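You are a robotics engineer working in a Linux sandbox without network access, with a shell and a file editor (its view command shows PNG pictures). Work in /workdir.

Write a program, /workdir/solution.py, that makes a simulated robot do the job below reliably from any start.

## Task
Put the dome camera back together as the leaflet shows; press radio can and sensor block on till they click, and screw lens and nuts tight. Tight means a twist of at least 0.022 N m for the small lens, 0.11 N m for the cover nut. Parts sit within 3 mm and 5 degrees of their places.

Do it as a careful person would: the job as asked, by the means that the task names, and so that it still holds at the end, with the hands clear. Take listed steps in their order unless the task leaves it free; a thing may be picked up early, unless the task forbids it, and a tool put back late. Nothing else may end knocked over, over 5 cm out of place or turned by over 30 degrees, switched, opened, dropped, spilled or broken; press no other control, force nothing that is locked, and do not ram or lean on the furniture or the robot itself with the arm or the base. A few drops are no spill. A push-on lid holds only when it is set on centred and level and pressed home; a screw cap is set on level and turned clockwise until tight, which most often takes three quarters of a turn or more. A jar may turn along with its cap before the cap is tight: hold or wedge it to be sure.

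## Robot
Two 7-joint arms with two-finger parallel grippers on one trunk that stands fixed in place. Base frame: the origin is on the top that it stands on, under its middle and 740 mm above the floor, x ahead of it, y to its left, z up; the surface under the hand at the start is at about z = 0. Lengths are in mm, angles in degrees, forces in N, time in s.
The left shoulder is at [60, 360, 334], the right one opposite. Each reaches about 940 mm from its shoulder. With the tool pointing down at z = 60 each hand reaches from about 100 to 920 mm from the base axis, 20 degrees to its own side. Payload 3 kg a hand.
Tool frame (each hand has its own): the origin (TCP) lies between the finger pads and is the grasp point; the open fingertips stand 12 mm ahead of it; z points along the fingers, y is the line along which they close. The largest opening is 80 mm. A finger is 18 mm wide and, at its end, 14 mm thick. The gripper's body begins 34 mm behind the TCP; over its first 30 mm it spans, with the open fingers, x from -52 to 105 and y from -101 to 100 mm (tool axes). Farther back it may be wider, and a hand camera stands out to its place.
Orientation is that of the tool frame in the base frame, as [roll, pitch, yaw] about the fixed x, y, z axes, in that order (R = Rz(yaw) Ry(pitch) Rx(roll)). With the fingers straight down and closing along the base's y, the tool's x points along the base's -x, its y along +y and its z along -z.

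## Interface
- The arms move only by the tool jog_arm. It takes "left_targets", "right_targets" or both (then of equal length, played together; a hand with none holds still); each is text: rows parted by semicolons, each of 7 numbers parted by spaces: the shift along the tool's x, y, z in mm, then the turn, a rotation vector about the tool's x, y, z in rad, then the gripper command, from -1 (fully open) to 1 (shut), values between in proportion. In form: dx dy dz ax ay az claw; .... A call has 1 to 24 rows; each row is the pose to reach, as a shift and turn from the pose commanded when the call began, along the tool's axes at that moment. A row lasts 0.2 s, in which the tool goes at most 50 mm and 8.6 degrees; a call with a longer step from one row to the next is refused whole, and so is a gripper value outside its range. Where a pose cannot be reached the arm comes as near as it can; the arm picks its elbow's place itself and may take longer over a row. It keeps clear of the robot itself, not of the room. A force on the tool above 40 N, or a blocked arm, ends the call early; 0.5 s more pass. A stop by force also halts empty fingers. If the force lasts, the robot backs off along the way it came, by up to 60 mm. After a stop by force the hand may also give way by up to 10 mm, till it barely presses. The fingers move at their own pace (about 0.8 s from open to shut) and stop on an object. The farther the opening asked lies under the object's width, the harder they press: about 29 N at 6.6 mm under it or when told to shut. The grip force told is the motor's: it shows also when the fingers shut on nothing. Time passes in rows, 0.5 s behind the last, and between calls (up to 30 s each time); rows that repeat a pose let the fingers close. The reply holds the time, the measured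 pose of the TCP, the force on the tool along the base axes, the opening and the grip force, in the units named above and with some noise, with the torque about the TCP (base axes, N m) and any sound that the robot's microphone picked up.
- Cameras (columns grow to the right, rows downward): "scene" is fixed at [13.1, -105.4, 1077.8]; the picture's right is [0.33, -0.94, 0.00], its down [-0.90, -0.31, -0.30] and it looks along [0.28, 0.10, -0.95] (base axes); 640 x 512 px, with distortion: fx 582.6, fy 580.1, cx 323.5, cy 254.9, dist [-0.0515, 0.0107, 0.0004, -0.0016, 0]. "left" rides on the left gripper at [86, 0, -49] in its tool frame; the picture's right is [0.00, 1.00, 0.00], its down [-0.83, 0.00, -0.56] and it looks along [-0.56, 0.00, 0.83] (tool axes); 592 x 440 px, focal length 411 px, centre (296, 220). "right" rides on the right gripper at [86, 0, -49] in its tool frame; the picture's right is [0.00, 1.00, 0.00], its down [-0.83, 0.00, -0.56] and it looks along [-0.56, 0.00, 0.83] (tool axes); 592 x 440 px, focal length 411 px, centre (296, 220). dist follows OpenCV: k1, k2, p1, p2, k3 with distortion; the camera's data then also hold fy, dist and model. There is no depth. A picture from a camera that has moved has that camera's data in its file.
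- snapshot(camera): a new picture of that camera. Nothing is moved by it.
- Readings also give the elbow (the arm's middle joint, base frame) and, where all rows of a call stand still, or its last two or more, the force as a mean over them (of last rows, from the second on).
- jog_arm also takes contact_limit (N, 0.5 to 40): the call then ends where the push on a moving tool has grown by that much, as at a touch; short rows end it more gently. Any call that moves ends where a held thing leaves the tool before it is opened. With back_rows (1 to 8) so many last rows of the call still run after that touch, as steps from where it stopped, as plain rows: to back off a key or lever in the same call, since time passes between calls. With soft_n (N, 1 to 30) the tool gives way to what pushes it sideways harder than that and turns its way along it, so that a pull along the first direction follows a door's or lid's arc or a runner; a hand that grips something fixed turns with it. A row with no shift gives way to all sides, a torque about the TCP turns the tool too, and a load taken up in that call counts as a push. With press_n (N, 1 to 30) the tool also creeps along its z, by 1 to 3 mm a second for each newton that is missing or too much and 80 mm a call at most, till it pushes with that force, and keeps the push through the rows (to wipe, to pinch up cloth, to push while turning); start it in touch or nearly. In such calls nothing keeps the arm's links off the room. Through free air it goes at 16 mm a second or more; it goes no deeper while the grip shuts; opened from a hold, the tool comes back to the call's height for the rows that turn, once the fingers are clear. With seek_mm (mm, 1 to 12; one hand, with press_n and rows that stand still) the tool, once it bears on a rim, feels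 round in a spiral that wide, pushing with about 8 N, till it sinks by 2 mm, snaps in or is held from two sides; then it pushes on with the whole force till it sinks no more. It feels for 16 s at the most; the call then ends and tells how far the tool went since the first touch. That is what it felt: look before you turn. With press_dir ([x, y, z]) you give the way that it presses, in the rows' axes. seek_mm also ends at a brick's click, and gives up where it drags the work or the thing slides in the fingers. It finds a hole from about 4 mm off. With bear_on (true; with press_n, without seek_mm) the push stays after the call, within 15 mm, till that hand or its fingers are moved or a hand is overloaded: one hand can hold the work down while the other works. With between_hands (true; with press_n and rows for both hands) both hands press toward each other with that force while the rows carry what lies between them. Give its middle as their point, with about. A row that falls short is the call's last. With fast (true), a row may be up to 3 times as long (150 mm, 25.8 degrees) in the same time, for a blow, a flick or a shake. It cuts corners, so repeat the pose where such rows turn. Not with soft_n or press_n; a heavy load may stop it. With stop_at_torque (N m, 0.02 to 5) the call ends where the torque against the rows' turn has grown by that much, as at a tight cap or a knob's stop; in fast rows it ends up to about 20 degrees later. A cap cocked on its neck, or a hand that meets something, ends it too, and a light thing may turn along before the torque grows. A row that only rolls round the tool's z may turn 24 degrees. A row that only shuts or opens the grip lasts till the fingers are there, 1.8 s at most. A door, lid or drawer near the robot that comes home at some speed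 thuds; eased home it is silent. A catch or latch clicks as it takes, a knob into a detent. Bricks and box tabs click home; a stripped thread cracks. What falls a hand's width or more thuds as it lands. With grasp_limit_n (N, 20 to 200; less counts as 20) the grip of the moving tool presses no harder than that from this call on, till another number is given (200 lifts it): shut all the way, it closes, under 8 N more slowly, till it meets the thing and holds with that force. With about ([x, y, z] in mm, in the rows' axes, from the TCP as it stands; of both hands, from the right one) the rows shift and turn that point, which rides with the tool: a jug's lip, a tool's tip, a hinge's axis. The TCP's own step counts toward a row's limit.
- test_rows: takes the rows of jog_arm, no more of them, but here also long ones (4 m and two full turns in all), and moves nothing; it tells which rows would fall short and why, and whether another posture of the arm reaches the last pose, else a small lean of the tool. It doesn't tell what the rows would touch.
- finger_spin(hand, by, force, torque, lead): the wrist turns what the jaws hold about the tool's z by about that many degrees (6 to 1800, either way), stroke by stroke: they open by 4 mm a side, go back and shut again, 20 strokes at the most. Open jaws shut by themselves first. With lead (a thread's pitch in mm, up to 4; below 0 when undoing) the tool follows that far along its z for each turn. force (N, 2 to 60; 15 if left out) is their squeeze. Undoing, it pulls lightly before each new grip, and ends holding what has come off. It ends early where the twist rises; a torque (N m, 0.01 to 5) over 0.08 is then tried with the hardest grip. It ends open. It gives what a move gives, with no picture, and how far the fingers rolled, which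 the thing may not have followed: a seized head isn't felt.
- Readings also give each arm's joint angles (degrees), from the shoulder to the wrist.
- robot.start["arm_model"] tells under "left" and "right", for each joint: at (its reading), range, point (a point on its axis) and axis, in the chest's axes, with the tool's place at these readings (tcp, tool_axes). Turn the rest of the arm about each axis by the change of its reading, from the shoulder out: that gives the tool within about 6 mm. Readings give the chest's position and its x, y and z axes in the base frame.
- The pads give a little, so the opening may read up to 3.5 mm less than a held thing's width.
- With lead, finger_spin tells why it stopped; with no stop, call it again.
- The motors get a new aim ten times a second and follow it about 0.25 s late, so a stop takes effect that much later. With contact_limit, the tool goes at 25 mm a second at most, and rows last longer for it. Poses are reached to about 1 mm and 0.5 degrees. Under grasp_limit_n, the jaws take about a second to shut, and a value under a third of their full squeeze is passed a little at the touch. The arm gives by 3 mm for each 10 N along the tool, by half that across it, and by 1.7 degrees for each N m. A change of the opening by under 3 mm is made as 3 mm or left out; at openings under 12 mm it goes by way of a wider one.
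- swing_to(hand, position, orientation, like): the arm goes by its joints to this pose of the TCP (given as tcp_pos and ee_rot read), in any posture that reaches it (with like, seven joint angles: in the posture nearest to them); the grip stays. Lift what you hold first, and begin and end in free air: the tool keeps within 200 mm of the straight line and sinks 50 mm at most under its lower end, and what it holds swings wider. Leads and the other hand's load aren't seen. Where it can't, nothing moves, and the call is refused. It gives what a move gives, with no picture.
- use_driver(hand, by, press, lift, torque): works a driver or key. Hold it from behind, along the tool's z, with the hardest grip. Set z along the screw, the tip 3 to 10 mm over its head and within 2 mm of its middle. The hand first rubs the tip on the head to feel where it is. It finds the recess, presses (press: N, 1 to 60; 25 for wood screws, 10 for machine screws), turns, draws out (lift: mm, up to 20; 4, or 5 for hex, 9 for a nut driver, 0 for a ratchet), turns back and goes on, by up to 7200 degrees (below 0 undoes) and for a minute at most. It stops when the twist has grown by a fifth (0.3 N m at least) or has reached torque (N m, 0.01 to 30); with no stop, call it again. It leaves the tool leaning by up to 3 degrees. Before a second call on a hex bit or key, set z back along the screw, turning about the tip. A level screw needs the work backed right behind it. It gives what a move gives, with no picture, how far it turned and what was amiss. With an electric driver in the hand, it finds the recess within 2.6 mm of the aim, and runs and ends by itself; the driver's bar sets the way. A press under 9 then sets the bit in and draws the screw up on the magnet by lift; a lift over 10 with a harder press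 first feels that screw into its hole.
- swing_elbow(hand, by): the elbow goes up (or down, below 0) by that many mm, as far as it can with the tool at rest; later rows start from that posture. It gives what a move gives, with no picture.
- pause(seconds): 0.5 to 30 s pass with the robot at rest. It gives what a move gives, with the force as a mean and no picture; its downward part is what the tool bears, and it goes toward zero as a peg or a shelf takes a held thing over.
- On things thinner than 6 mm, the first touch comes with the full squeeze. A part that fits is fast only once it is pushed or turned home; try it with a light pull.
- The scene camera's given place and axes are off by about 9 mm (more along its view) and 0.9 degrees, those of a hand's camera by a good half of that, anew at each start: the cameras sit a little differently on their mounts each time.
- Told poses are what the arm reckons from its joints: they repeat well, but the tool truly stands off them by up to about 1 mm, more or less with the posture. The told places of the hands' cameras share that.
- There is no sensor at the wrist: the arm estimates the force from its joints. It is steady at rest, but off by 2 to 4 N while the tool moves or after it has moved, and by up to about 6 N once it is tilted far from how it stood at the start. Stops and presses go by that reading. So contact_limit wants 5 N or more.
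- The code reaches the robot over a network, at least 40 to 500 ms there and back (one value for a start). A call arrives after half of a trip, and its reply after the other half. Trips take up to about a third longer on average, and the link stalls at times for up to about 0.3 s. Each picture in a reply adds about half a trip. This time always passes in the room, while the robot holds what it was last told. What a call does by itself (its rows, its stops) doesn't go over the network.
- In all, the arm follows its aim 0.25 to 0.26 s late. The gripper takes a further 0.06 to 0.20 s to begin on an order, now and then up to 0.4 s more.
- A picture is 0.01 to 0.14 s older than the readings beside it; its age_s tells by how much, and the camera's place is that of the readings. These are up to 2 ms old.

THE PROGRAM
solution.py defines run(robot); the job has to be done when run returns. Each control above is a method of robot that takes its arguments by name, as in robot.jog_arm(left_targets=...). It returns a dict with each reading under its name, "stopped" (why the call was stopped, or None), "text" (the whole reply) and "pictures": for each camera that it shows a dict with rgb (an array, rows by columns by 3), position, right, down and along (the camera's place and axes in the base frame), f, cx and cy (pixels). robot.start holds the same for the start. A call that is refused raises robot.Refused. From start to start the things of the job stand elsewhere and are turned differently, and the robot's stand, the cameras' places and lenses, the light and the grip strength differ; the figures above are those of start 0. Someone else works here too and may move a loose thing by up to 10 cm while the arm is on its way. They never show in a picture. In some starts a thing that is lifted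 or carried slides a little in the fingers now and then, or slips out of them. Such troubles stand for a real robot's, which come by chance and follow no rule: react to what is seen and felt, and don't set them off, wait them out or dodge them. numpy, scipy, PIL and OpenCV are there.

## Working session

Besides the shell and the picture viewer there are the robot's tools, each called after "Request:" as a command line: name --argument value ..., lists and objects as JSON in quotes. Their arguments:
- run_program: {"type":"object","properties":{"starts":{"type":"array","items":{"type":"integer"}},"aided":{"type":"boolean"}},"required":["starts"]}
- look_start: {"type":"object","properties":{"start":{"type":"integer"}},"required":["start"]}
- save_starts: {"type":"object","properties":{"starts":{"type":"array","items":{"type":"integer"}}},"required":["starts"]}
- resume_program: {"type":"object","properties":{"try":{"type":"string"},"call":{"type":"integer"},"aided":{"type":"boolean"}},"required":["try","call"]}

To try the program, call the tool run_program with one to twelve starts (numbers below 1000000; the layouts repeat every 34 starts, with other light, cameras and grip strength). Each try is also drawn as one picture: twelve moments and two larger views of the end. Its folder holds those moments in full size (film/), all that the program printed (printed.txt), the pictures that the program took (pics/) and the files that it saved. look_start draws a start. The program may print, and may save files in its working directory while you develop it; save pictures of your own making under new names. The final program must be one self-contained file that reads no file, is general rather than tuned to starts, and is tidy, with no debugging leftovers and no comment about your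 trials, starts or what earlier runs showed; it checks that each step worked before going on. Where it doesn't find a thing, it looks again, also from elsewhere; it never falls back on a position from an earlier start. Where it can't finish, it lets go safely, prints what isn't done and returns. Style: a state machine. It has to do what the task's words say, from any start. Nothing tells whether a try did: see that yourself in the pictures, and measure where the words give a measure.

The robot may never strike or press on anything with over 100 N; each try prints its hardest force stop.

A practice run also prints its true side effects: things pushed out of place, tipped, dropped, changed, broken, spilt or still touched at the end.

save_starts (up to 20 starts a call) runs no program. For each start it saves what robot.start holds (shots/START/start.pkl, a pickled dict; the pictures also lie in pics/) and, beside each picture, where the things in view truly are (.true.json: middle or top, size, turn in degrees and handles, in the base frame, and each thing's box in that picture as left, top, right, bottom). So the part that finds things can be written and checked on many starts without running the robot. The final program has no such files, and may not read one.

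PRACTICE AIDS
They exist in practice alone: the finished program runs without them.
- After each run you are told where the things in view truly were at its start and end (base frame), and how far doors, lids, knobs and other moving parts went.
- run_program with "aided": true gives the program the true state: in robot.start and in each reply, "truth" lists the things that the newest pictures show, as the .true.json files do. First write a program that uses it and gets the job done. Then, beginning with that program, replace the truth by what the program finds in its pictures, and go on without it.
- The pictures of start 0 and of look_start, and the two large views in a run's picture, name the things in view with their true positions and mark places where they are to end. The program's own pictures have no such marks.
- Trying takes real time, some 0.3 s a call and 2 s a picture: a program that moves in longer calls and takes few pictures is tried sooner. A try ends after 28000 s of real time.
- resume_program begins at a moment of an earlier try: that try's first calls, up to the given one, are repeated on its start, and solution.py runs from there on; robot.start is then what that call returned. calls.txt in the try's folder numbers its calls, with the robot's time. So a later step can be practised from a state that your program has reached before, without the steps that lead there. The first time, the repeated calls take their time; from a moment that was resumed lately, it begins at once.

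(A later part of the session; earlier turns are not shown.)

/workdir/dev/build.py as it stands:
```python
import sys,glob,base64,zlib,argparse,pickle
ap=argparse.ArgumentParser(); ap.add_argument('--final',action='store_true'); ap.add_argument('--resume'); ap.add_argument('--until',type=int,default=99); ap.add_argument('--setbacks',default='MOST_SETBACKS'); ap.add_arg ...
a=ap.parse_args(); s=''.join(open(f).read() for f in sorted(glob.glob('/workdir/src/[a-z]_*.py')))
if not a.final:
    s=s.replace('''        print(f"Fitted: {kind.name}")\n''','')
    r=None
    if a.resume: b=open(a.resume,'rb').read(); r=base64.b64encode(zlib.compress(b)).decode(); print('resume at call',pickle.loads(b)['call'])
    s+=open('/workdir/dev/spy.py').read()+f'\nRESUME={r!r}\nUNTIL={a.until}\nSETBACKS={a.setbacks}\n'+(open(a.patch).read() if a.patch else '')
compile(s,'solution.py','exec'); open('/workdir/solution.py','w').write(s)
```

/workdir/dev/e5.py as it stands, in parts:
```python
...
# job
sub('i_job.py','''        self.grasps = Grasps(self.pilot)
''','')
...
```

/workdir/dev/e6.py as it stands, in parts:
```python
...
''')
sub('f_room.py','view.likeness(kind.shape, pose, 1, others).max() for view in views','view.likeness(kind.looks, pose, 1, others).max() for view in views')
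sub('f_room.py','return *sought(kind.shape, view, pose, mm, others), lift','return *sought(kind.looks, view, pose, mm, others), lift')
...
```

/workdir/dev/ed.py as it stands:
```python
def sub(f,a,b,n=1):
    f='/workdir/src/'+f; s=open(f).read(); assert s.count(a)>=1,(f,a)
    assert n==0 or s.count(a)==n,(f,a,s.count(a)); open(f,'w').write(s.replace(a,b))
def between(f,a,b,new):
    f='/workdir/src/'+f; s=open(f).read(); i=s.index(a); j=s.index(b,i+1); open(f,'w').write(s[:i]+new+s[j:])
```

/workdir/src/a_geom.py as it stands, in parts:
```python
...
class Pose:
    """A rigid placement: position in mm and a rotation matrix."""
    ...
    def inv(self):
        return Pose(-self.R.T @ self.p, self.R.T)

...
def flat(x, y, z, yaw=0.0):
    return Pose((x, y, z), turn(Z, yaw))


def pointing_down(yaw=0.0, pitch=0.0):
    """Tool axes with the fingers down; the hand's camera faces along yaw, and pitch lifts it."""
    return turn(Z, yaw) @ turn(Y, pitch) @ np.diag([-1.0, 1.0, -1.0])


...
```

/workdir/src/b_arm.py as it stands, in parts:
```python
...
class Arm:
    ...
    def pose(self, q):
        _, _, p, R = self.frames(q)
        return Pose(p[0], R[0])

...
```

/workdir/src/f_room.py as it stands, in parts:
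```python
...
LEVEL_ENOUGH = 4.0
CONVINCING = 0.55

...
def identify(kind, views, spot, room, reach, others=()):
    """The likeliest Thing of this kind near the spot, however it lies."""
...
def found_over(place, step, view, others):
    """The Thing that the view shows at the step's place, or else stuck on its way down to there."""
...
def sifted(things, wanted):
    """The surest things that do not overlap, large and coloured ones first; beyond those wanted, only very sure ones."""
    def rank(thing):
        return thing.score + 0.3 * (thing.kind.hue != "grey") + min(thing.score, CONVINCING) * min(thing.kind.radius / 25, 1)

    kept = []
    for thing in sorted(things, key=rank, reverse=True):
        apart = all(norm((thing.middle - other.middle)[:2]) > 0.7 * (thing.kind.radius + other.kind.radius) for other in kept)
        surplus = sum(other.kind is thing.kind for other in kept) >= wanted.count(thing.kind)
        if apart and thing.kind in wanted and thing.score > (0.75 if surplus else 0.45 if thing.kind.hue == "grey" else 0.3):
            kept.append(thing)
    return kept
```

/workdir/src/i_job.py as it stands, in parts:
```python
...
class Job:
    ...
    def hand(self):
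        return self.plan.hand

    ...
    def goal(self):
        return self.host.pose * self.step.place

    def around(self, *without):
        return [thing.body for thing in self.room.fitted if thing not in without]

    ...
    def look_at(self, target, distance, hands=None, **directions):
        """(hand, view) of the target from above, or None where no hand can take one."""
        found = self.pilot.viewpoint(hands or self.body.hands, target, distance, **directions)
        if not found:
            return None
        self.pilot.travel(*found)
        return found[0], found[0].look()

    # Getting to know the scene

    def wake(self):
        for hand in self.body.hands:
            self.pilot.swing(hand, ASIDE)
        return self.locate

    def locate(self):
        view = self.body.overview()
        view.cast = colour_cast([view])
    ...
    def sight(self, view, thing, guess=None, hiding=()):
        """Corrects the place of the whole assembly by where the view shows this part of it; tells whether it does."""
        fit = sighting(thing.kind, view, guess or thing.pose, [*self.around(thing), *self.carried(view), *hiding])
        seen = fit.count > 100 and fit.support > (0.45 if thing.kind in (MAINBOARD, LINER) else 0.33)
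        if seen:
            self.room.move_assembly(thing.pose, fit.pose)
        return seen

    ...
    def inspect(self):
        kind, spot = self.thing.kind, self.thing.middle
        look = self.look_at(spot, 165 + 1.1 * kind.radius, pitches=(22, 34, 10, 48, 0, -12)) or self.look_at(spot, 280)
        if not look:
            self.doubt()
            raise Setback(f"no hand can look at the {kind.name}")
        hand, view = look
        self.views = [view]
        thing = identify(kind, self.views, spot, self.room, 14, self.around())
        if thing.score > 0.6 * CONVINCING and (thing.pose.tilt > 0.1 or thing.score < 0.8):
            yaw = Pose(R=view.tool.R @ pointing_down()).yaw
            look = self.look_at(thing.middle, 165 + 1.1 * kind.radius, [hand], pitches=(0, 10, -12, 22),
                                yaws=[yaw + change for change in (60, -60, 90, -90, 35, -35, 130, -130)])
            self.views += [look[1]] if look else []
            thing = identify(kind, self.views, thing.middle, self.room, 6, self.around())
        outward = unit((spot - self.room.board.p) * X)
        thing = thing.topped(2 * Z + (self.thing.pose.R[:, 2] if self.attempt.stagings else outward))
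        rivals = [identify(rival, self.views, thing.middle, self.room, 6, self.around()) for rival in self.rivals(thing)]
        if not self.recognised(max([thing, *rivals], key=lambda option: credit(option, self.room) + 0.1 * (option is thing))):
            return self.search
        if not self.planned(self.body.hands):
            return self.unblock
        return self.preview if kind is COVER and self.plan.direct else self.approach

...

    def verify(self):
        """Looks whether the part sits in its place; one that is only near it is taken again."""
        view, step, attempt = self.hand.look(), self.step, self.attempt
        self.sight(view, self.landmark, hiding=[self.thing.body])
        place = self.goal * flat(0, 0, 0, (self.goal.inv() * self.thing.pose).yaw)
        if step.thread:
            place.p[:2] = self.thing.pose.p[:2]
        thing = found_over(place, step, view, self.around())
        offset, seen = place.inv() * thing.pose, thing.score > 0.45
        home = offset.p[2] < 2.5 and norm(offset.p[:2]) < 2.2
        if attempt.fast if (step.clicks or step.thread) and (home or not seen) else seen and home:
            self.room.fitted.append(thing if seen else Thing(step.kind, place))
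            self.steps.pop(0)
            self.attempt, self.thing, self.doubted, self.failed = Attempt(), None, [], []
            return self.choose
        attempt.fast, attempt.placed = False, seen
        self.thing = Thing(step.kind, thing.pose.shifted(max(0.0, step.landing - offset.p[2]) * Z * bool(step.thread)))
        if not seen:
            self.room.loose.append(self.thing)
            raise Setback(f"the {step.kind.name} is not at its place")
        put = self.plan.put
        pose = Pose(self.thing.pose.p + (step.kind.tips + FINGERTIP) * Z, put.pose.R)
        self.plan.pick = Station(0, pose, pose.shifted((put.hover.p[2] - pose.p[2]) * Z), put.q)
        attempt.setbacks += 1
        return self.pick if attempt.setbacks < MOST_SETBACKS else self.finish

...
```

```bash
cd /workdir/dev; cat > /tmp/e.py <<'EOF'
from ed import *
F='i_job.py'
between(F,'''    def verify(self):''','''        home = offset''','''    def seen_at_place(self, view):
        """The place of the part that has been let go, and the Thing that the view shows there."""
        self.sight(view, self.landmark, hiding=[self.thing.body])
        place = self.goal * flat(0, 0, 0, (self.goal.inv() * self.thing.pose).yaw)
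        if self.step.thread:
            place.p[:2] = self.thing.pose.p[:2]
        return place, found_over(place, self.step, view, self.around())

    def verify(self):
        """Looks whether the part sits in its place; one that is only near it is taken again."""
        step, attempt = self.step, self.attempt
        place, thing = self.seen_at_place(self.hand.look())
        if thing.score < PLAIN and not attempt.fast:
            view = self.look_again(self.hand, place.p, 180)
            place, thing = self.seen_at_place(view) if view else (place, thing)
        offset, seen = place.inv() * thing.pose, thing.score >= PLAIN
''')
sub(F,'''    # Getting to know the scene
''','''    def look_again(self, hand, target, distance):
        """A view of the target from another side than the hand is on, or None."""
        yaw = Pose(R=hand.pose.R @ pointing_down()).yaw
        look = self.look_at(target, distance, [hand], pitches=(0, 10, -12, 22),
                            yaws=[yaw + change for change in (60, -60, 90, -90, 35, -35, 130, -130)])
        return look and look[1]

    # Getting to know the scene
''')
between(F,'''            yaw = Pose(R=view.tool.R''','''            thing = identify(kind, self.views, thing.middle''','''            self.views += filter(None, [self.look_again(hand, thing.middle, 165 + 1.1 * kind.radius)])
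''')
sub('f_room.py','CONVINCING = 0.55','CONVINCING, PLAIN = 0.55, 0.45')
sub('f_room.py','0.75 if surplus else 0.45 if','0.75 if surplus else PLAIN if')
EOF
PYTHONPATH=. python3 /tmp/e.py; ls; cat p*.py | head -60; python3 t45.py 2>&1 | cut -c1-170
```

```text
arm0.py
build.py
cal0.pkl
cal1.pkl
cal3.pkl
cal4.pkl
e1.py
e2.py
e3.py
e4.py
e5.py
e6.py
e7.py
ed.py
g1.py
g2.py
g3.py
g4.py
g5.py
g6.py
geo.py
lg.sh
lib0.py
lib1.py
lib2.py
lib3.py
lib4.py
ln.sh
mont.py
o1.txt
o2.txt
p1.py
p2.py
p_jit.py
p_rows.py
p_self.py
sm.sh
spy.py
spy_tail.txt
t1.py
t10.py
t11.py
t12.py
t13.py
t14.py
t15.py
t16.py
t17.py
t18.py
t19.py
t2.py
t20.py
t21.py
t22.py
t23.py
t24.py
t25.py
t26.py
t27.py
t28.py
t29.py
t3.py
t30.py
t31.py
t32.py
t33.py
t34.py
t35.py
t36.py
t37.py
t38.py
t39.py
t4.py
t40.py
t41.py
t42.py
t43.py
t44.py
t45.py
t46.py
t47.py
t48.py
t5.py
t6.py
t7.py
t8.py
t9.py
vis.py

def patch(J):
    global SEATED
    SEATED = 99
    def insert(self):
        hand, seat = self.hand, self.seat()
        hand.move(seat.shifted(-8 * Z), stride=3, contact_limit=TOUCH)
        self.body.call("pause", seconds=0.5)
        log('  TOUCH height', self.height(seat))
        if self.step.fixing:
            return self.click if self.step.fixing == "click" else self.screw
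        if self.height(seat) > 0.7 * self.step.entry:
            hand.jog([Pose()] * 2, press_n=8, seek_mm=3)
            hand.move(Pose((*hand.pose.p[:2], seat.p[2] - 8), seat.R), stride=3, contact_limit=TOUCH)
            log('  TOUCH2 height', self.height(seat))
        return self.release
    def screw(self):
        hand, seat = self.hand, self.seat()
        def tr():
            self.body.picture(hand.name)
            log('  TRUTH', [(t['centre'], t['yaw'], t['tilt'], t.get('foot_top_z')) for t in (_N['truth'] or []) if t['name'] in (self.step.kind.name, 'dome base')])
        tr()
        lens = self.step.kind is LENS; lead = 0.5 if lens else 0.8
        def roll(deg, dz=0):
            n = math.ceil(abs(deg) / 22)
            hand.jog([Pose((0, 0, dz * i / n), turn(Z, deg * i / n)) for i in range(1, n + 1)])
        if lens or len(self.steps) < 3:
            for i in range(4 if lens else 2):
                allow = self.body.reading.get(hand.name + " joints allow a turn about the tool's z of"); log('  allow', allow, hand.q)
                if i or 1:
                    hand.grip(hand.gap + 8); roll(-110 if i == 0 else -220); hand.grip(0)
                roll(220, lead * 220 / 360); tr()
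            hand.grip(hand.gap + 8); roll(-110)
        for i in range(9):
            stopped = self.body.call("finger_spin", hand=hand.name, by=1300 if lens else 500, force=20, torque=TWISTS[self.step.kind], lead=lead)
            log('  SPIN height', self.height(seat)); tr()
            if stopped: break
        for t in (1, 1) if 1 < len(self.steps) < 4 else (1, 1.5, 2.2, 3.3, 5, 8):
            stopped = self.body.call("finger_spin", hand=hand.name, by=90, force=20, torque=t * TWISTS[self.step.kind], lead=lead); tr()
            if not stopped: break
        hand.opening = hand.gap
        return self.release
    def verify(self):
        view, kind = self.hand.look(), self.step.kind
        rel = self.goal.inv() * self.thing.pose
        log('  REL', _ps(rel), [ (t['name'], t['centre'], t['yaw'], t['tilt'], t.get('foot_top_z')) for t in (_N['truth'] or []) if kind.name.split()[-1] in t['name']])
        place = self.goal * flat(0, 0, rel.p[2] if not self.step.fixing and kind is not RING else 0, rel.yaw)
        log('  free fit', _ps(Fit(kind.shape, [view], place, (2, 2, 2, 0, 0, 2), (5, 3, 2), self.around()).pose))
        thing = slid(kind, [view], place, self.around())
        self.room.fitted.append(thing)
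        self.steps.pop(0)
        self.setbacks, self.thing = 0, None
        return self.choose
    Job.insert, Job.screw, Job.verify = insert, screw, verify

def patch(J):
    J.steps = [Step(K, BASE, flat(0, 0, 60), 5) for K in (HOOD, LINER, BUBBLE, COVER, NUT)]
    def pick(self):
        hand, plan, station = self.hand, self.plan, self.plan.pick
        self.pilot.travel(hand, station.q)
025_start2/v098.pkl 227 rank 0 spot [] ghost [0.52, 0.0] | id 0.79 t47 [-0.1 -0.7  0.7] [3. 2. 3.]
025_start2/v096.pkl 290 rank 1 spot [(0.41, 90)] ghost [0.29, 0.18] | id 0.54 t95 [-0.   1.  -0.1] [7. 3. 8.]
025_start2/v019.pkl 353 rank 1 spot [(0.48, 90)] ghost [0.32, 0.16] | id 0.65 t36 [-0.1 -0.6  0.8] [0. 1. 3.]
025_start2/v158.pkl 402 rank 1 spot [(0.47, 90)] ghost [0.43, 0.4] | id 0.65 t47 [-0.1 -0.7  0.7] [1. 3. 4.]
025_start2/v171.pkl 402 rank 1 spot [(0.46, 90)] ghost [0.46, 0.41] | id 0.55 t99 [ 0.3  1.  -0.2] [9. 7. 9.]
025_start24/v137.pkl 161 rank 0 spot [(0.62, 90)] ghost [0.29, 0.18] | id 0.70 t90 [-0.9  0.5  0. ] [ 0. -1. -0.]
025_start24/v136.pkl 181 rank 0 spot [(0.74, 90)] ghost [0.4, 0.4] | id 0.78 t90 [-0.9  0.5  0. ] [ 1. -3. -0.]
025_start24/v157.pkl 312 rank 0 spot [(0.6, 90)] ghost [0.42, 0.37] | id 0.67 t90 [-0.9  0.5 -0. ] [ 0. -1. -0.]
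025_start24/v153.pkl 334 rank 0 spot [(0.58, 90)] ghost [0.78, 0.52] | id 0.64 t90 [-0.8  0.6  0. ] [ 2.  1. -0.]
025_start24/v123.pkl 362 rank 0 spot [(0.64, 90)] ghost [0.3, 0.27] | id 0.80 t90 [-0.9  0.5  0. ] [ 2.  2. -0.]
025_start17/v078.pkl 168 rank 1 spot [(0.61, 90)] ghost [0.3, 0.0] | id 0.66 t90 [ 1.  -0.1  0. ] [-3. -0. -1.]
025_start17/v077.pkl 205 rank 1 spot [(0.68, 90)] ghost [0.38, 0.28] | id 0.73 t90 [-1.   0.1 -0. ] [ 0. -1. -0.]
025_start17/v040.pkl 260 rank 0 spot [(0.78, 90)] ghost [] | id 0.91 t90 [-1.   0.1 -0. ] [-1. -1. -0.]
025_start17/v100.pkl 277 rank 1 spot [(0.75, 90)] ghost [0.48, 0.4] | id 0.87 t90 [-1.   0.1  0. ] [-0. -0. -0.]
025_start17/v018.pkl 336 rank 2 spot [(0.5, 90)] ghost [0.47, 0.46] | id 0.69 t101 [-1.  -0.  -0.2] [ 6. -1.  1.]
025_start17/v026.pkl 352 rank 1 spot [(0.56, 90)] ghost [0.15, 0.14] | id 0.71 t90 [-1.   0.1  0. ] [ 1.  1. -0.]
025_start17/v261.pkl 378 rank 1 spot [(0.57, 90)] ghost [0.43, 0.41] | id 0.61 t90 [ 0.  1. -0.] [-0. -6. -0.]
024_start23/v019.pkl 325 rank 1 spot [(0.62, 90)] ghost [] | id 0.65 t90 [-1. -0.  0.] [-0. -2. -0.]
024_start23/v018.pkl 348 rank 1 spot [(0.63, 90)] ghost [0.97, 0.87] | id 0.67 t90 [-1.  -0.1  0. ] [-0.  3. -0.]
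020_start23/v084.pkl 217 rank 0 spot [(0.71, 90)] ghost [0.39] | id 0.75 t90 [-1.  0. -0.] [ 0. -2. -0.]
020_start23/v085.pkl 219 rank 2 spot [(0.59, 90)] ghost [0.21] | id 0.69 t90 [-1.  0.  0.] [ 0. -2. -0.]
020_start23/v019.pkl 326 rank 1 spot [(0.71, 90)] ghost [1.25] | id 0.75 t90 [-1. -0. -0.] [ 0. -2. -0.]
020_start23/v018.pkl 348 rank 1 spot [(0.6, 90)] ghost [0.98, 0.74] | id 0.71 t100 [-1.  -0.  -0.2] [ 7. -0.  1.]
024_start2/v019.pkl 353 rank 1 spot [(0.43, 90)] ghost [0.42, 0.29] | id 0.63 t40 [ 0.  -0.6  0.8] [-0.  1.  3.]
```

```bash
cd /workdir/dev; cat > /tmp/e.py <<'EOF'
from ed import *
sub('f_room.py','(0.75 if surplus else PLAIN if thing.kind.hue == "grey" else 0.3)','(0.75 if surplus else 0.33)')
EOF
PYTHONPATH=. python3 /tmp/e.py; python3 build.py --resume ../runs/025_start2/state17.pkl; cat ../src/h_plan.py
```

```text
resume at call 770


# ---------------------------------------------------------------- moving through the room

PARKED = vec(35, -40, 0, 85, 0, 100, 0)
ASIDE = vec(0, -40, 0, 100, 0, 90, 0)
HEADROOM = 12.0
ARM_SPACING = 40.0
# Room wanted on the way: to the camera post, the furniture, the parts below, the other arm and the arm itself.
WAY_MARGINS = vec(38, 8, 8, 8, 8)
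LIFTING = vec(0, -14, 0, -10, 0, 8, 0)


def outfit(gap, held=None):
    """Balls over the hand, its fingers and the Thing that they hold, in tool axes."""
    balls = [HAND_BALLS, finger_balls(gap)]
    if held:
        skin = held.pose(held.kind.skin[::1 + len(held.kind.skin) // 60])
        balls.append(np.c_[skin, np.full(len(skin), 2.0)])
    return np.vstack(balls)


def placed_balls(pose, balls):
    return np.c_[pose(balls[:, :3]), balls[:, 3]]


class Pilot:
    """Finds postures and ways that keep clear of the room and of the robot itself, and takes them."""

    def __init__(self, body, room):
        self.body, self.room, self.refused = body, room, []

    def leeway(self, hand, q, balls, other_q=PARKED, airborne=True):
        """For each posture, the room that is left as in WAY_MARGINS; an airborne hand has to stay above all parts."""
        centres, radii = hand.arm.balls(q, balls)
        others, other_radii = self.body.other(hand).arm.balls(other_q)
        high = slice(7, None if airborne else len(radii) - len(balls))
        return np.column_stack([
            *(self.room.furniture_distances(centres[:, 7:]) - radii[7:]).min(2),
            (centres[:, high, 2] - radii[high]).min(1) - self.room.ceiling(),
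            ball_gaps(centres[:, 10:], radii[10:], others, other_radii) - ARM_SPACING,
            ball_gaps(centres[:, FOREARM_END], radii[FOREARM_END], centres[:, TRUNK_END], radii[TRUNK_END]) - ARM_SPACING])

    def posture(self, hand, pose):
        """(cost, joint angles) of the easiest free posture for the pose, or None."""
        q = hand.arm.postures(pose)
        cost = (np.abs(q[:, 2]) + np.abs(q[:, 4]) + 8 * np.maximum(0, 15 - hand.arm.slack(q))
                + 0.15 * np.abs(q - hand.q).max(1, initial=0) + 300 * (np.abs(q[:, 0]) > 120))
        for refused in self.refused:
            cost += 300 * (np.abs(q - refused)[:, :6].max(1, initial=0) < 20)
        easiest = np.argsort(cost)[:48:2]
        if not len(easiest):
            return None
        leeway = self.leeway(hand, q[easiest], HAND_BALLS, airborne=False).min(1)
        cost = np.where(leeway > 4, cost[easiest] + 4 * np.maximum(0, 30 - leeway), np.inf)
        return (cost.min(), q[easiest][cost.argmin()]) if np.isfinite(cost.min()) else None

    def nearest_posture(self, hand, pose, like, balls):
        q = hand.arm.postures(pose)
        q = q[np.argsort(np.abs(q - like).sum(1))[:8]]
        if len(q):
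            q = q[(np.abs(q - like).max(1) < 75) & (self.leeway(hand, q, balls).min(1) > 3)]
        return q[0] if len(q) else None

    def above(self, pose, balls, up=Z):
        """The pose drawn back along up until the balls clear all parts."""
        lowest = (pose(balls[:, :3])[:, 2] - balls[:, 3]).min()
        return pose.shifted(up * max(0.0, self.room.ceiling() + HEADROOM - lowest) / up[2])

    def rise(self, hand, up=Z):
        pose = hand.pose
        goal = self.above(pose, outfit(hand.gap, hand.held), up)
        if norm(goal.p - pose.p) > 3:
            hand.go(goal, stride=25 if hand.held else 40)

    def route(self, hand, goal):
        """Postures that lead to the goal by free, straight moves of the joints."""
        balls, other_q, start = outfit(hand.gap, hand.held), self.body.other(hand).q, hand.q

        margins = np.minimum(WAY_MARGINS, self.leeway(hand, np.array([start, goal]), balls, other_q).min(0) - 1)

        def free(a, b):
            return (self.leeway(hand, np.linspace(a, b, 3 + int(np.abs(a - b).max() / 4)), balls, other_q) > margins).all()

        def extended(ways, via):
            nearest = sorted(ways[1:], key=lambda way: norm(way[-1] - via))[:2]
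            return next((way + [via] for way in (ways[0], *nearest) if free(way[-1], via)), None)

        if free(start, goal):
            return [goal]
        chance, outward, homeward = np.random.default_rng(len(self.refused)), [[start]], [[goal]]
        for spread in np.r_[np.linspace(0, 50, 200), np.tile([15, 30, 50], 300)]:
            share = chance.uniform(0.3, 0.7) if spread < 10 else chance.uniform()
            via = start + share * (goal - start) + min(1.0, 0.15 + spread / 8) * LIFTING + spread * chance.normal(size=7)
            if hand.arm.slack(via) > 6 and free(via, via):
                out, home = extended(outward, via), extended(homeward, via)
                if out and home:
                    return out[1:] + home[-2::-1]
                outward += [out] if out else []
                homeward += [home] if home else []
        raise Setback(f"the {hand.name} arm finds no free way")

    def follow(self, hand, start, end):
        """Swings from one posture to the next; where that is refused, by halves, and short stretches in a line."""
        try:
            hand.swing(end)
        except Refusal:
            if np.abs(end - start).max() < 16:
                hand.go(hand.arm.pose(end))
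            else:
                self.follow(hand, start, (start + end) / 2)
                self.follow(hand, (start + end) / 2, end)

    def swing(self, hand, q):
        if np.abs(hand.q - q).max() > 0.3:
            self.rise(hand)
            for posture in self.route(hand, q):
                self.follow(hand, hand.q, posture)
            if norm(hand.pose.p - hand.arm.pose(q).p) > 15 or hand.pose.angle_to(hand.arm.pose(q)) > 5:
                raise Setback(f"the {hand.name} arm fell short")

    def travel(self, hand, q):
        """Parks the other arm and takes this one to the posture."""
        other = self.body.other(hand)
        if np.abs(other.q - PARKED).max() > 8:
            self.swing(other, PARKED)
        try:
            self.swing(hand, q)
        except Setback:
            self.refused.append(q)
            raise

    def viewpoint(self, hands, target, distance, yaws=range(0, 360, 30), pitches=(34, 20, 48, 6)):
        """(hand, posture) that best looks at the target, or None; the first yaw and pitch are preferred."""
        options = [(2 * abs(pitch - pitches[0]) + 0.3 * abs(wrap(yaw - yaws[0], 180)), hand, yaw, pitch)
                   for hand in hands for yaw in yaws for pitch in pitches]
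        best_cost, best = np.inf, None
        for penalty, hand, yaw, pitch in sorted(options, key=lambda option: option[0]):
            pose = aimed_at(target, distance, pointing_down(yaw, pitch))
            found = penalty < best_cost and self.posture(hand, pose)
            if found and penalty + found[0] < best_cost and self.leeway(hand, found[1], outfit(FULL_GAP)).min() > 4:
                best_cost, best = penalty + found[0], (hand, found[1])
        return best


def ball_gaps(centres, radii, others, other_radii):
    squares = dot(centres, centres)[:, :, None] + dot(others, others)[:, None] - 2 * centres @ others.transpose(0, 2, 1)
    return (np.sqrt(np.maximum(squares, 0)) - radii[:, None] - other_radii).min((1, 2))


# ---------------------------------------------------------------- choosing grasps

PICK_PLAY, RELEASE_PLAY = 10.0, 7.0
# What it costs to leave a fallen part lying, and so to take it once more.
LEFT_LYING = 260.0
PITCHES = (0, 12, -12, 24, -24, -30, 36, -35, 46, 54)


class Station:
    """A tool pose near the work, with the free pose above it and the posture there."""

    def __init__(self, cost, pose, hover, q):
        self.cost, self.pose, self.hover, self.q = cost, pose, hover, q

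    @property
    def up(self):
        return unit(self.hover.p - self.pose.p + 1e-3 * Z)


class Plan:
    """How one hand takes a part and where it puts it: in its place (direct), or down on the mat for a better grasp.

    setting is the tool's pitch at which the held part stands upright.
    """

    def __init__(self, cost, hand, width, pick, put, direct, setting=0.0):
        self.cost, self.hand, self.width, self.pick, self.put = cost, hand, width, pick, put
        self.direct, self.setting = direct, setting


class Grasps:
    """Chooses among the ways to take a part, in a room that is imagined without it.

    goal is the part's place, or None if it is only to be moved. failed lists tool poses at which taking it went wrong.
    """

    def __init__(self, pilot, room, goal, failed):
        self.pilot, self.room, self.goal, self.failed = pilot, room, goal, failed

    def station(self, hand, pose, gap, held=None):
        """A Station at the pose if the hand fits there with this opening."""
        def clearance(at):
            return self.room.clearance(placed_balls(at, outfit(gap)))

        room = clearance(pose)
        found = room > 0.2 and self.pilot.posture(hand, pose)
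        if not found:
            return None
        balls, closing = outfit(gap, held), pose.R[:, 1]
        for up in (unit(Z - closing * closing[2]), -pose.R[:, 2]):
            hover = self.pilot.above(pose, balls, up)
            q = self.pilot.nearest_posture(hand, hover, found[1], balls)
            if q is not None and all(clearance(pose.shifted(mm * up)) > 0.2 for mm in (12, 30)):
                failures = sum(norm(pose.p - other.p) < 10 and abs(closing @ other.R[:, 1]) > 0.92 for other in self.failed)
                return Station(found[0] + 8 * max(0.0, 4 - room) + 300 * failures, pose, hover, q)
        return None

    def direct(self, thing, hands):
        """The best Plan that takes an upright part straight to the goal, or None."""
        kind, best = thing.kind, None
        upright = flat(*thing.pose.p, thing.pose.yaw)
        for hand in hands:
            puts = {}
            for jaw, width in kind.closings(kind.jaws):
                grip = Pose((0, 0, kind.tips + FINGERTIP), pointing_down(jaw - 90))
                pick = self.station(hand, upright * grip, width + PICK_PLAY)
                for spin in range(0, 360, kind.symmetry or 15) if pick else ():
                    key = (jaw + spin) % 360, width
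                    if key not in puts:
                        puts[key] = self.station(hand, self.goal * flat(0, 0, 0, spin) * grip, width + RELEASE_PLAY,
                                                 Thing(kind, grip.inv()))
                    put = puts[key]
                    cost = pick.cost + 1.5 * put.cost + 0.1 * np.abs(pick.q - put.q).max() if put else np.inf
                    if cost < (best.cost if best else np.inf):
                        best = Plan(cost, hand, width, pick, put, True)
        return best

    def holds(self, thing):
        """(cost, tool axes, width, pitch, pitch for setting down) for ways to take a part however it lies."""
        kind, pose, found = thing.kind, thing.pose, []
        if not kind.symmetry and pose.tilt > LEVEL_ENOUGH:
            pose = pose * flat(0, 0, 0, math.degrees(math.atan2(pose.R[2, 1], pose.R[2, 0])))
        closings = kind.closings((0, 90, *kind.jaws))
        for (jaw, width), skew, roll in product(closings, (0, 20, -20) if len(closings) == 4 or pose.tilt > 60 else (0,), (0, 14, -14)):
            closing = pose.R @ turn(Z, jaw) @ X
            slope = math.degrees(math.asin(np.clip(closing[2], -1, 1)))
            if abs(slope - roll) > 26 or (roll and abs(slope) > 40):
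                continue
            level = pointing_down(math.degrees(math.atan2(closing[1], closing[0])) - 90 + skew) @ turn(X, -roll)
            span = width + 0.3 * (abs(skew) / 20 * max(kind.section[:2]) + abs(slope - roll) / 20 * kind.height)
            lean = float(signed_angle(level[:, 1], -level[:, 2], pose.R[:, 2] - level[:, 1] * (level[:, 1] @ pose.R[:, 2])))
            for pitch in PITCHES:
                setting = float(np.clip(wrap(pitch - lean), min(PITCHES), max(PITCHES)))
                left = abs(wrap(pitch - lean) - setting)
                cost = 0.8 * abs(pitch) + 3 * abs(slope - roll) + abs(roll) + 4 * abs(skew)
                if left < kind.tipping - 10 or pose.tilt > 135:
                    found.append((cost + 0.4 * abs(setting) + 2 * left, level @ turn(Y, pitch), span, pitch, setting))
                if 60 < pose.tilt:
                    found.append((cost + LEFT_LYING, level @ turn(Y, pitch), span, pitch, pitch))
        return sorted(found, key=lambda hold: hold[0])

    def seat_pads(self, thing, R, width, swivel):
        """(cost, tool pose) with these axes that has most of the part between the pads and leaves the hand room,
        also over the ground once it has pitched by swivel; None if there is none."""
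        kind, core = thing.kind, thing.pose(thing.kind.core)
        tcps = core.mean(0) + grid(np.arange(-12, 13, 2), [0], np.arange(3, -20, -1)) @ R.T
        local = core @ R - (tcps @ R)[:, None]
        covered = np.mean((np.abs(local[..., 0]) < 8) & (np.abs(local[..., 2] - 1) < 10.5), 1)
        merit = covered - 0.02 * norm(local.mean(1))
        outer = (width + PICK_PLAY) / 2 + 14
        tips = grid([-9, 9], [-outer, -width / 2, width / 2, outer], [FINGERTIP])
        balls = np.vstack([np.c_[tips, np.full(len(tips), 1.0)], outfit(width + PICK_PLAY)])
        centres, up = tcps[:, None] + balls[:, :3] @ R.T, (R @ turn(Y, swivel) @ R.T)[2]
        room = np.minimum(distance_to(KEEP_OUT, centres), centres @ up - (thing.pose(kind.skin) @ up).min()) - balls[:, 3]
        fits = (room.min(1) > 0.3) & (covered > 0.04)
        if kind.stepped:
            fits &= thing.pose.inv()(centres[:, :len(tips)])[..., 2].min(1) > kind.section[2] + 0.8
        if fits.any():
            room = self.room.distances(centres[fits].mean(0)) - balls[:, 3]
            near = room <= max(20, room.min())
            fits[fits] = (self.room.distances(centres[fits][:, near]) - balls[near, 3]).min(1) > 0.3
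        best = np.where(fits, merit, -np.inf).argmax()
        return (400 * max(0.0, 0.35 - covered[best]), Pose(tcps[best], R)) if fits.any() else None

    def takings(self, thing, holds, hands):
        """(cost, hand, Station, width, pitch for setting down) for the best of these holds that have room."""
        found = []
        for penalty, R, width, pitch, setting in holds:
            if found and penalty > min(taking[0] for taking in found) - 25:
                break
            seated = self.seat_pads(thing, R, width, setting - pitch)
            for hand in hands if seated else ():
                pick = self.station(hand, seated[1], width + PICK_PLAY)
                found += [(penalty + seated[0] + pick.cost, hand, pick, width, setting)] if pick else []
        return sorted(found, key=lambda taking: taking[0])

    def leads_on(self, thing):
        """Whether a part that is set down so can be stood up from there, or taken to its place if it stands."""
        hands = self.pilot.body.hands
        if thing.pose.tilt > 60:
            return self.takings(thing, [hold for hold in self.holds(thing) if hold[0] < LEFT_LYING], hands)
        return not self.goal or self.direct(Thing(thing.kind, self.room.rest(thing.kind, levelled(thing.kind, thing.pose.R),
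                                                                             thing.middle)), hands)

    def setting_down(self, hand, held, width, pitch):
        """The Station for setting the held part down on a free spot of the mat, or None."""
        easiest = None
        for spot in self.room.free_spots(held.kind.radius):
            poses = [held.kind.resting(pointing_down(yaw, pitch) @ held.pose.R, spot, MAT_TOP) * held.pose.inv()
                     for yaw in range(0, 360, 30)]
            stations = sorted(filter(None, (self.station(hand, pose, width + PICK_PLAY, held) for pose in poses)),
                              key=lambda station: station.cost)
            for station in stations[:6]:
                easiest = easiest or station
                if self.leads_on(Thing(held.kind, station.pose * held.pose)):
                    return station
        return easiest

    def fetch(self, thing, hands):
        """The best Plan that takes a part as it lies and stands it up on the mat, or None."""
        for cost, hand, pick, width, setting in self.takings(thing, self.holds(thing), hands)[:5]:
            put = self.setting_down(hand, Thing(thing.kind, pick.pose.inv() * thing.pose), width, setting)
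            if put:
                return Plan(cost + put.cost, hand, width, pick, put, False, setting)
        return None

    def plan(self, thing, hands, detour):
        """The best Plan, where going by the mat costs detour more, or None."""
        direct = self.direct(thing, hands) if self.goal and thing.pose.tilt < LEVEL_ENOUGH else None
        if direct and direct.cost < detour + 20:
            return direct
        fetch = self.fetch(thing, hands)
        return fetch if fetch and not (direct and direct.cost < fetch.cost + detour) else direct
```

Request:
resume_program --try "025_start2" --call 770 --aided true

```text
start 2: the program ran to its end; ended at 1340 s after 4 calls; force stops 0; side effects: none; picture: runs/026_start2/film.png
truly, at the start (base frame, mm): power board middle [194.0, 274.0, 15.0], turned 49.0 degrees; desiccant block middle [184.0, -163.0, 12.0], turned -139.0 degrees; small loudspeaker middle [488.0, -45.0, 14.0], turned 150.0 degrees; brass spacer middle [174.0, 218.0, 6.0], turned 91.0 degrees; brass spacer middle [225.0, 108.0, 18.0], turned 59.0 degrees; brass spacer middle [263.0, 316.0, 18.0], turned -93.0 degrees; camera mainboard middle [339.0, 200.0, 20.0], turned -90.0 degrees; infrared ring middle [245.0, -190.0, 18.0], turned -90.0 degrees; lens hood middle [353.0, -316.0, 13.0], turned 116.0 degrees; black liner middle [450.0, 15.0, 20.0], turned -90.0 degrees; clear bubble middle [348.0, -216.0, 27.0], turned 83.0 degrees; dome cover middle [313.0, -454.0, 30.0], turned 76.0 degrees; radio can middle [410.0, -99.0, 14.0], turned -56.0 degrees; sensor block middle [483.0, 107.0, 19.0], turned 65.0 degrees; small lens middle [374.0, 320.0, 17.0], turned 9.0 degrees; cover nut middle [145.0, -142.0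, 7.0], turned 2.0 degrees
truly, at the end (base frame, mm): infrared ring middle [298.0, -54.0, 56.0], turned -59.0 degrees; lens hood middle [298.0, -54.0, 63.0], turned 110.0 degrees; black liner middle [298.0, -54.0, 47.0], turned -95.0 degrees; clear bubble middle [298.0, -54.0, 70.0], turned 55.0 degrees; dome cover middle [298.0, -54.0, 44.0], turned -89.0 degrees; small lens middle [298.0, -54.0, 62.0], turned 12.0 degrees; cover nut middle [359.0, -52.0, 63.0], turned 8.0 degrees; cover nut middle [262.0, -4.0, 63.0], turned -65.0 degrees; dome camera leaflet middle [633.0, -49.0, 133.0], turned -90.0 degrees; green kit board middle [355.0, -55.0, 10.0], turned -90.0 degrees; dome base middle [298.0, -54.0, 38.0], turned -89.0 degrees
Traceback (most recent call last):
  File "solution.py", line 2257, in run
    try: state = state()
                 ~~~~~^^
  File "solution.py", line 1864, in inspect
    if not self.recognised(max([thing, *rivals], key=lambda option: credit(option, self.room) + 0.1 * (option is thing))):
           ~~~~~~~~~~~~~~~^^^^^^^^^^^^^^^^^^^^^^^^^^^^^^^^^^^^^^^^^^^^^^^^^^^^^^^^^^^^^^^^^^^^^^^^^^^^^^^^^^^^^^^^^^^^^^^
  File "solution.py", line 2211, in g
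    r = f(*a, **k); show(r, *a, **k); return r
  File "solution.py", line 1835, in recognised
    self.room.loose += [thing] * real
                       ~~~~~~~~^~~~~~
TypeError: can't multiply sequence by non-int of type 'numpy.bool'

done 17, calls 774, pics 1, clock 1340, real 2556
```

```bash
cd /workdir/dev; cat > /tmp/e.py <<'EOF'
from ed import *
sub('i_job.py','self.room.loose += [thing] * real','self.room.loose += [thing] if real else []')
EOF
PYTHONPATH=. python3 /tmp/e.py; python3 build.py --resume ../runs/025_start2/state17.pkl; grep -n "if real else" ../solution.py
```

```text
resume at call 770
1835:        self.room.loose += [thing] if real else []
```

Request:
resume_program --try "025_start2" --call 770 --aided true

```text
start 2: the program ran to its end; ended at 2073 s after 365 calls; force stops 0; side effects: none; picture: runs/027_start2/film.png
truly, at the start (base frame, mm): power board middle [194.0, 274.0, 15.0], turned 49.0 degrees; desiccant block middle [184.0, -163.0, 12.0], turned -139.0 degrees; small loudspeaker middle [488.0, -45.0, 14.0], turned 150.0 degrees; brass spacer middle [174.0, 218.0, 6.0], turned 91.0 degrees; brass spacer middle [225.0, 108.0, 18.0], turned 59.0 degrees; brass spacer middle [263.0, 316.0, 18.0], turned -93.0 degrees; camera mainboard middle [339.0, 200.0, 20.0], turned -90.0 degrees; infrared ring middle [245.0, -190.0, 18.0], turned -90.0 degrees; lens hood middle [353.0, -316.0, 13.0], turned 116.0 degrees; black liner middle [450.0, 15.0, 20.0], turned -90.0 degrees; clear bubble middle [348.0, -216.0, 27.0], turned 83.0 degrees; dome cover middle [313.0, -454.0, 30.0], turned 76.0 degrees; radio can middle [410.0, -99.0, 14.0], turned -56.0 degrees; sensor block middle [483.0, 107.0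, 19.0], turned 65.0 degrees; small lens middle [374.0, 320.0, 17.0], turned 9.0 degrees; cover nut middle [145.0, -142.0, 7.0], turned 2.0 degrees
truly, at the end (base frame, mm): infrared ring middle [298.0, -54.0, 56.0], turned -59.0 degrees; lens hood middle [298.0, -54.0, 63.0], turned 110.0 degrees; black liner middle [298.0, -54.0, 47.0], turned -95.0 degrees; clear bubble middle [298.0, -54.0, 70.0], turned 55.0 degrees; dome cover middle [298.0, -54.0, 44.0], turned -89.0 degrees; small lens middle [298.0, -54.0, 62.0], turned 12.0 degrees; cover nut middle [359.0, -52.0, 63.0], turned 8.0 degrees; cover nut middle [262.0, -4.0, 63.0], turned -65.0 degrees; cover nut middle [264.0, -104.0, 63.0], turned 117.0 degrees
Setback in pick cover nut : the fingers did not close on the cover nut
done 18, calls 1135, pics 75, clock 2073, real 1364
```

```bash
cd /workdir/dev; cat sm.sh; grep -v '^  #' ../runs/027_start2/log.txt | cut -c1-190 | grep -v "PIC\|loose \[" | head -120
```

```text
#!/bin/bash
# sm.sh run from-regex [n]
grep -v "^  #\|loose\|via" /workdir/runs/$1/log.txt | sed -n "/$2/,\$p" | sed 's/array//g;s/np.float64//g;s/ real .*//' | cut -c1-${W:-190} | head -${3:-50}
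CHOOSE [cover nut] real 1
INSPECT [cover nut] real 1
  identify cover nut 1 [584.49 139.99   9.8 ] y-100.9 t90.0 0.65
  identify cover nut 1 [570.16 137.68   9.59] y67.2 t90.0 0.69
  recognised False cover nut [570.16 137.68   9.59] y67.2 t90.0 0.69
SEARCH [cover nut] real 14
CHOOSE [cover nut] real 22
INSPECT [cover nut] real 22
  identify cover nut 1 [523.   320.05  12.35] y7.9 t44.1 0.29
  recognised False cover nut [523.   320.05  12.35] y7.9 t44.1 0.29
SEARCH [cover nut] real 36
CHOOSE [cover nut] real 50
INSPECT [cover nut] real 50
  identify cover nut 1 [533.49 152.22   6.71] y88.8 t57.8 0.57
  identify cover nut 2 [534.99 152.29   4.47] y89.0 t58.6 0.45
  recognised False cover nut [534.99 152.29   4.47] y89.0 t58.6 0.45
SEARCH [cover nut] real 70
CHOOSE [cover nut] real 85
INSPECT [cover nut] real 85
  identify cover nut 1 [371.59 -37.22   8.  ] y0.0 t0.0 0.0
  recognised False cover nut [371.59 -37.22   8.  ] y0.0 t0.0 0.0
SEARCH [cover nut] real 92
CHOOSE [cover nut] real 101
INSPECT [cover nut] real 101
  identify cover nut 1 [ 246.49 -194.26    9.85] y-12.2 t17.9 0.55
   via [ 68.  28.   4. 108.  -1.  51.  45.] from [62. 38.  8. 95. -1. 70. 11.] to [ 73.  24.   0. 121.  -0.  35.  73.]
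  identify cover nut 2 [ 239.11 -195.89   16.87] y110.7 t109.3 0.47
  recognised False cover nut [ 239.11 -195.89   16.87] y110.7 t109.3 0.47
SEARCH [cover nut] real 117
CHOOSE [cover nut] real 127
INSPECT [cover nut] real 127
  identify cover nut 1 [ 302.09 -186.93   17.74] y102.1 t90.0 0.36
   via [ 64.  31.   2. 103.  -1.  54.  39.] from [61. 42.  5. 87. -1. 74.  6.] to [ 67.  26.   0. 118.  -0.  36.  67.]
  identify cover nut 2 [ 319.13 -189.55    5.4 ] y-113.5 t98.8 0.38
  recognised False cover nut [ 319.13 -189.55    5.4 ] y-113.5 t98.8 0.38
SEARCH [cover nut] real 153
CHOOSE [cover nut] real 162
INSPECT [cover nut] real 162
  identify cover nut 1 [236.51 -70.3   17.8 ] y-73.7 t90.0 1.0
   via [ 69.  13.   0. 132.   1.  42.  42.] from [ 67.  23.   1. 120.   3.  60.   6.] to [ 70.   9.   0. 145.  -0.  25.  70.]
  identify cover nut 2 [237.29 -72.53   8.24] y-73.6 t91.5 0.67
  recognised False cover nut [237.29 -72.53   8.24] y-73.6 t91.5 0.67
SEARCH [cover nut] real 187
CHOOSE [cover nut] real 195
INSPECT [cover nut] real 195
  identify cover nut 1 [242.19  82.72  13.66] y-79.2 t50.7 0.51
  identify cover nut 2 [245.8   76.72  10.16] y-96.3 t56.2 0.41
  recognised False cover nut [245.8   76.72  10.16] y-96.3 t56.2 0.41
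SEARCH [cover nut] real 214
CHOOSE [cover nut] real 225
INSPECT [cover nut] real 225
  identify cover nut 1 [245.07  82.72  12.72] y-93.4 t44.5 0.54
   via [ 68.  14.  -1. 130.   2.  43. -28.] from [ 70.  24.  -3. 117.   4.  61.   4.] to [ 67.  10.  -0. 143.   0.  26. -54.]
  identify cover nut 2 [247.09  83.92   7.75] y-92.3 t47.7 0.36
  recognised False cover nut [247.09  83.92   7.75] y-92.3 t47.7 0.36
SEARCH [cover nut] real 243
CHOOSE [cover nut] real 258
INSPECT [cover nut] real 258
  identify cover nut 1 [543.87 120.49   9.51] y-165.2 t90.0 0.48
  identify cover nut 1 [543.8  121.68   9.75] y157.9 t90.0 0.45
  recognised False cover nut [543.8  121.68   9.75] y157.9 t90.0 0.45
SEARCH [cover nut] real 269
CHOOSE [cover nut] real 279
INSPECT [cover nut] real 279
  identify cover nut 1 [310.56 239.45  18.11] y-1.0 t99.0 0.37
   via [ 65.  37.   2.  91.  -0.  59. -27.] from [63. 49.  4. 73. -1. 80.  7.] to [ 66.  32.  -0. 108.   0.  40. -54.]
  identify cover nut 2 [310.65 240.54  11.32] y22.9 t99.1 0.25
  recognised False cover nut [310.65 240.54  11.32] y22.9 t99.1 0.25
SEARCH [cover nut] real 299
CHOOSE [cover nut] real 312
INSPECT [cover nut] real 312
  identify cover nut 1 [350.24 239.31  18.04] y-0.2 t100.5 0.35
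   via [ 62.  40.   1.  86.  -1.  61. -30.] from [61. 52.  3. 68. -1. 82.  4.] to [ 63.  34.  -0. 104.   0.  42. -57.]
  identify cover nut 2 [350.09 240.86   9.77] y-0.2 t100.5 0.27
  recognised False cover nut [350.09 240.86   9.77] y-0.2 t100.5 0.27
SEARCH [cover nut] real 338
CHOOSE [cover nut] real 351
INSPECT [cover nut] real 351
  identify cover nut 1 [310.64 183.33  18.12] y0.1 t100.1 0.37
   via [ 62.  29.   2. 106.  -1.  52. -29.] from [60. 38.  5. 92. -1. 71.  5.] to [ 64.  25.  -0. 120.   0.  35. -56.]
  identify cover nut 2 [309.88 185.13   8.17] y-1.0 t100.1 0.26
  recognised False cover nut [309.88 185.13   8.17] y-1.0 t100.1 0.26
SEARCH [cover nut] real 376
CHOOSE [cover nut] real 389
INSPECT [cover nut] real 389
  identify cover nut 1 [349.67 160.78  17.98] y-179.6 t97.2 0.36
  identify cover nut 2 [351.69 159.78  10.11] y141.1 t97.2 0.23
  recognised False cover nut [351.69 159.78  10.11] y141.1 t97.2 0.23
SEARCH [cover nut] real 407
CHOOSE [cover nut] real 423
INSPECT [cover nut] real 423
  identify cover nut 1 [536.6   -5.06  15.27] y125.8 t119.9 0.48
  identify cover nut 2 [552.1   10.57  -8.26] y10.5 t109.4 0.4
  recognised False cover nut [552.1   10.57  -8.26] y10.5 t109.4 0.4
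SEARCH [cover nut] real 451
CHOOSE [cover nut] real 462
INSPECT [cover nut] real 462
  identify cover nut 1 [630.23 170.97   4.85] y91.5 t43.7 0.25
  recognised False cover nut [630.23 170.97   4.85] y91.5 t43.7 0.25
SEARCH [cover nut] real 475
   via [  71.   37.  -29.   95.    2.   23. -146.] from [  82.   48.  -42.   90.    4.   30. -126.] to [  62.   32.  -19.  101.    0.   15. -162.]
CHOOSE [cover nut] real 486
INSPECT [cover nut] real 486
  identify cover nut 1 [508.67 327.29  12.96] y-150.4 t42.0 0.35
   via [  3.  11.   2. 136.  -0.  41.  38.] from [ -0.  20.   4. 124.  -0.  58.   3.] to [  5.   7.   0. 148.  -0.  24.  65.]
  identify cover nut 2 [505.97 335.87   5.35] y-5.9 t49.7 0.26
  recognised False cover nut [505.97 335.87   5.35] y-5.9 t49.7 0.26
SEARCH [cover nut] real 513
CHOOSE [cover nut] real 527
INSPECT [cover nut] real 527
  identify cover nut 1 [533.4  152.4    6.65] y88.9 t57.8 0.58
  identify cover nut 2 [534.68 152.46   5.1 ] y88.9 t59.7 0.48
  recognised False cover nut [534.68 152.46   5.1 ] y88.9 t59.7 0.48
SEARCH [cover nut] real 549
CHOOSE [cover nut] real 567
INSPECT [cover nut] real 567
  identify cover nut 1 [375.62 -45.98  17.8 ] y-165.0 t90.0 0.02
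  recognised False cover nut [375.62 -45.98  17.8 ] y-165.0 t90.0 0.02
SEARCH [cover nut] real 575
CHOOSE [cover nut] real 603
```

```bash
cd /workdir/dev; grep -v '^  #' ../runs/027_start2/log.txt | cut -c1-210 | grep -v "loose \[\|via" | awk '/recognised True/{f=1} f' | head -90
```

```text
  recognised True cover nut [ 199.15 -453.99   12.48] y-5.4 t48.2 0.6
  plan ('right', False, 295, np.float64(25.1), 131, array([ 198.5 , -472.72,   24.93]), array([-0.16,  0.6 , -0.78]), 33, array([442.07,   3.49,  32.18]), array([ 0.12,  0.21, -0.97]))
APPROACH [cover nut] real 645
  PIC v063
  recognised True cover nut [ 192.54 -457.46    5.6 ] y-4.3 t46.2 0.82
  plan ('right', False, 249, np.float64(25.0), 99, array([ 190.43, -467.38,   24.48]), array([-0.33,  0.66, -0.67]), 19, array([436.63,  -1.4 ,  31.22]), array([-0.24, -0.14, -0.96]))
PICK [cover nut] real 658
  SETBACK the fingers did not close on the cover nut
RECOVER [cover nut] real 669
CHOOSE [cover nut] real 673
INSPECT [cover nut] real 673
  PIC v064
  identify cover nut 1 [ 203.25 -483.12    0.  ] y0.0 t0.0 0.52
  identify cover nut 1 [ 210.27 -488.52    9.78] y-132.9 t90.0 0.68
  recognised True cover nut [ 210.27 -488.52    9.78] y-132.9 t90.0 0.68
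  plan ('right', False, 450, np.float64(19.8), 34, array([ 206.  , -483.96,   17.52]), array([-0.49,  0.53, -0.69]), 119, array([440.37,   2.19,  25.52]), array([ 0.  , -0.72, -0.69]))
APPROACH [cover nut] real 685
  PIC v065
  recognised True cover nut [ 209.68 -488.95    9.78] y-135.8 t90.0 0.65
  plan ('right', False, 460, np.float64(19.8), 37, array([ 205.18, -483.63,   16.82]), array([-0.46,  0.55, -0.69]), 127, array([440.37,   1.47,  24.82]), array([ 0.  , -0.72, -0.69]))
PICK [cover nut] real 694
CARRY [cover nut] real 708
SET_DOWN [cover nut] real 712
  PIC v066
   bare True
INSPECT [cover nut] real 730
  PIC v067
  identify cover nut 1 [440.01  -8.1   17.52] y-164.8 t90.0 0.91
  PIC v068
  identify cover nut 2 [439.83  -8.23  17.54] y-165.9 t90.0 0.81
  recognised True cover nut [439.83  -8.23  17.54] y-165.9 t90.0 0.81
  plan ('left', False, 347, np.float64(19.8), 77, array([439.64,   3.89,  24.95]), array([ 0.  , -0.21, -0.98]), 191, array([440.37,   6.09,  24.86]), array([-0.  , -0.81, -0.59]))
APPROACH [cover nut] real 749
  PIC v069
  recognised True cover nut [439.84  -7.78  17.54] y-165.0 t90.0 0.72
  plan ('left', False, 336, np.float64(19.8), 63, array([439.46,   4.33,  24.95]), array([ 0.01, -0.21, -0.98]), 194, array([440.37,   6.09,  24.86]), array([-0.  , -0.81, -0.59]))
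PICK [cover nut] real 763
CARRY [cover nut] real 780
SET_DOWN [cover nut] real 788
  PIC v070
   bare True
INSPECT [cover nut] real 806
  PIC v071
  identify cover nut 1 [443.41   6.7    8.66] y-10.1 t13.6 1.35
  PIC v072
  identify cover nut 2 [440.72   4.92   7.99] y0.0 t0.0 0.89
  recognised True cover nut [440.72   4.92   7.99] y0.0 t0.0 0.89
  plan ('left', True, 32, 19.8, 12, array([440.72,   4.92,  24.49]), array([ 0.,  0., -1.]), 12, array([ 264.68, -103.87,   72.55]), array([ 0.,  0., -1.]))
APPROACH [cover nut] real 830
  PIC v073
  recognised True cover nut [440.12   5.26   7.99] y0.0 t0.0 0.77
  plan ('left', True, 10, 19.8, 2, array([440.12,   5.26,  24.49]), array([ 0.,  0., -1.]), 4, array([ 264.68, -103.87,   72.55]), array([ 0.,  0., -1.]))
PICK [cover nut] real 842
CARRY [cover nut] real 855
ALIGN [cover nut] real 857
  PIC v074
   held True d [-0.   -0.31 -0.22] sup 0.83 n55
   sight dome cover d [-0.73  0.12] 0.7 sup 0.70 n422 at [297.48 -52.74  21.85] y2.4 t0.0
INSERT [cover nut] real 866
   sink True height 5.1 miss [0.24 0.73]
SCREW [cover nut] real 873
TIGHTEN [cover nut] real 1192
     TEXT fingers rolled: 63.0 | strokes: 3 | stopped: the twist at the wrist rose to the torque asked for
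     TEXT fingers rolled: 2.0 | strokes: 2 | stopped: the twist at the wrist rose to the torque asked for
RELEASE [cover nut] real 1354
VERIFY [cover nut] real 1358
  PIC v075
   sight dome cover d [ 0.3  -0.82] -0.8 sup 0.79 n406 at [298.03 -52.84  21.85] y1.6 t0.0
   found [ 0.05 -0.15 -0.  ] y0.0 t0.0 0.53 [([264.0, -104.0, 63.0], 117.0, 0, [56.0, 70.0]), ([298.0, -54.0, 38.0], -89.0, 0, [8.0, 68.0])]
CHOOSE [] real 1360
FINISH [] real 1360
```

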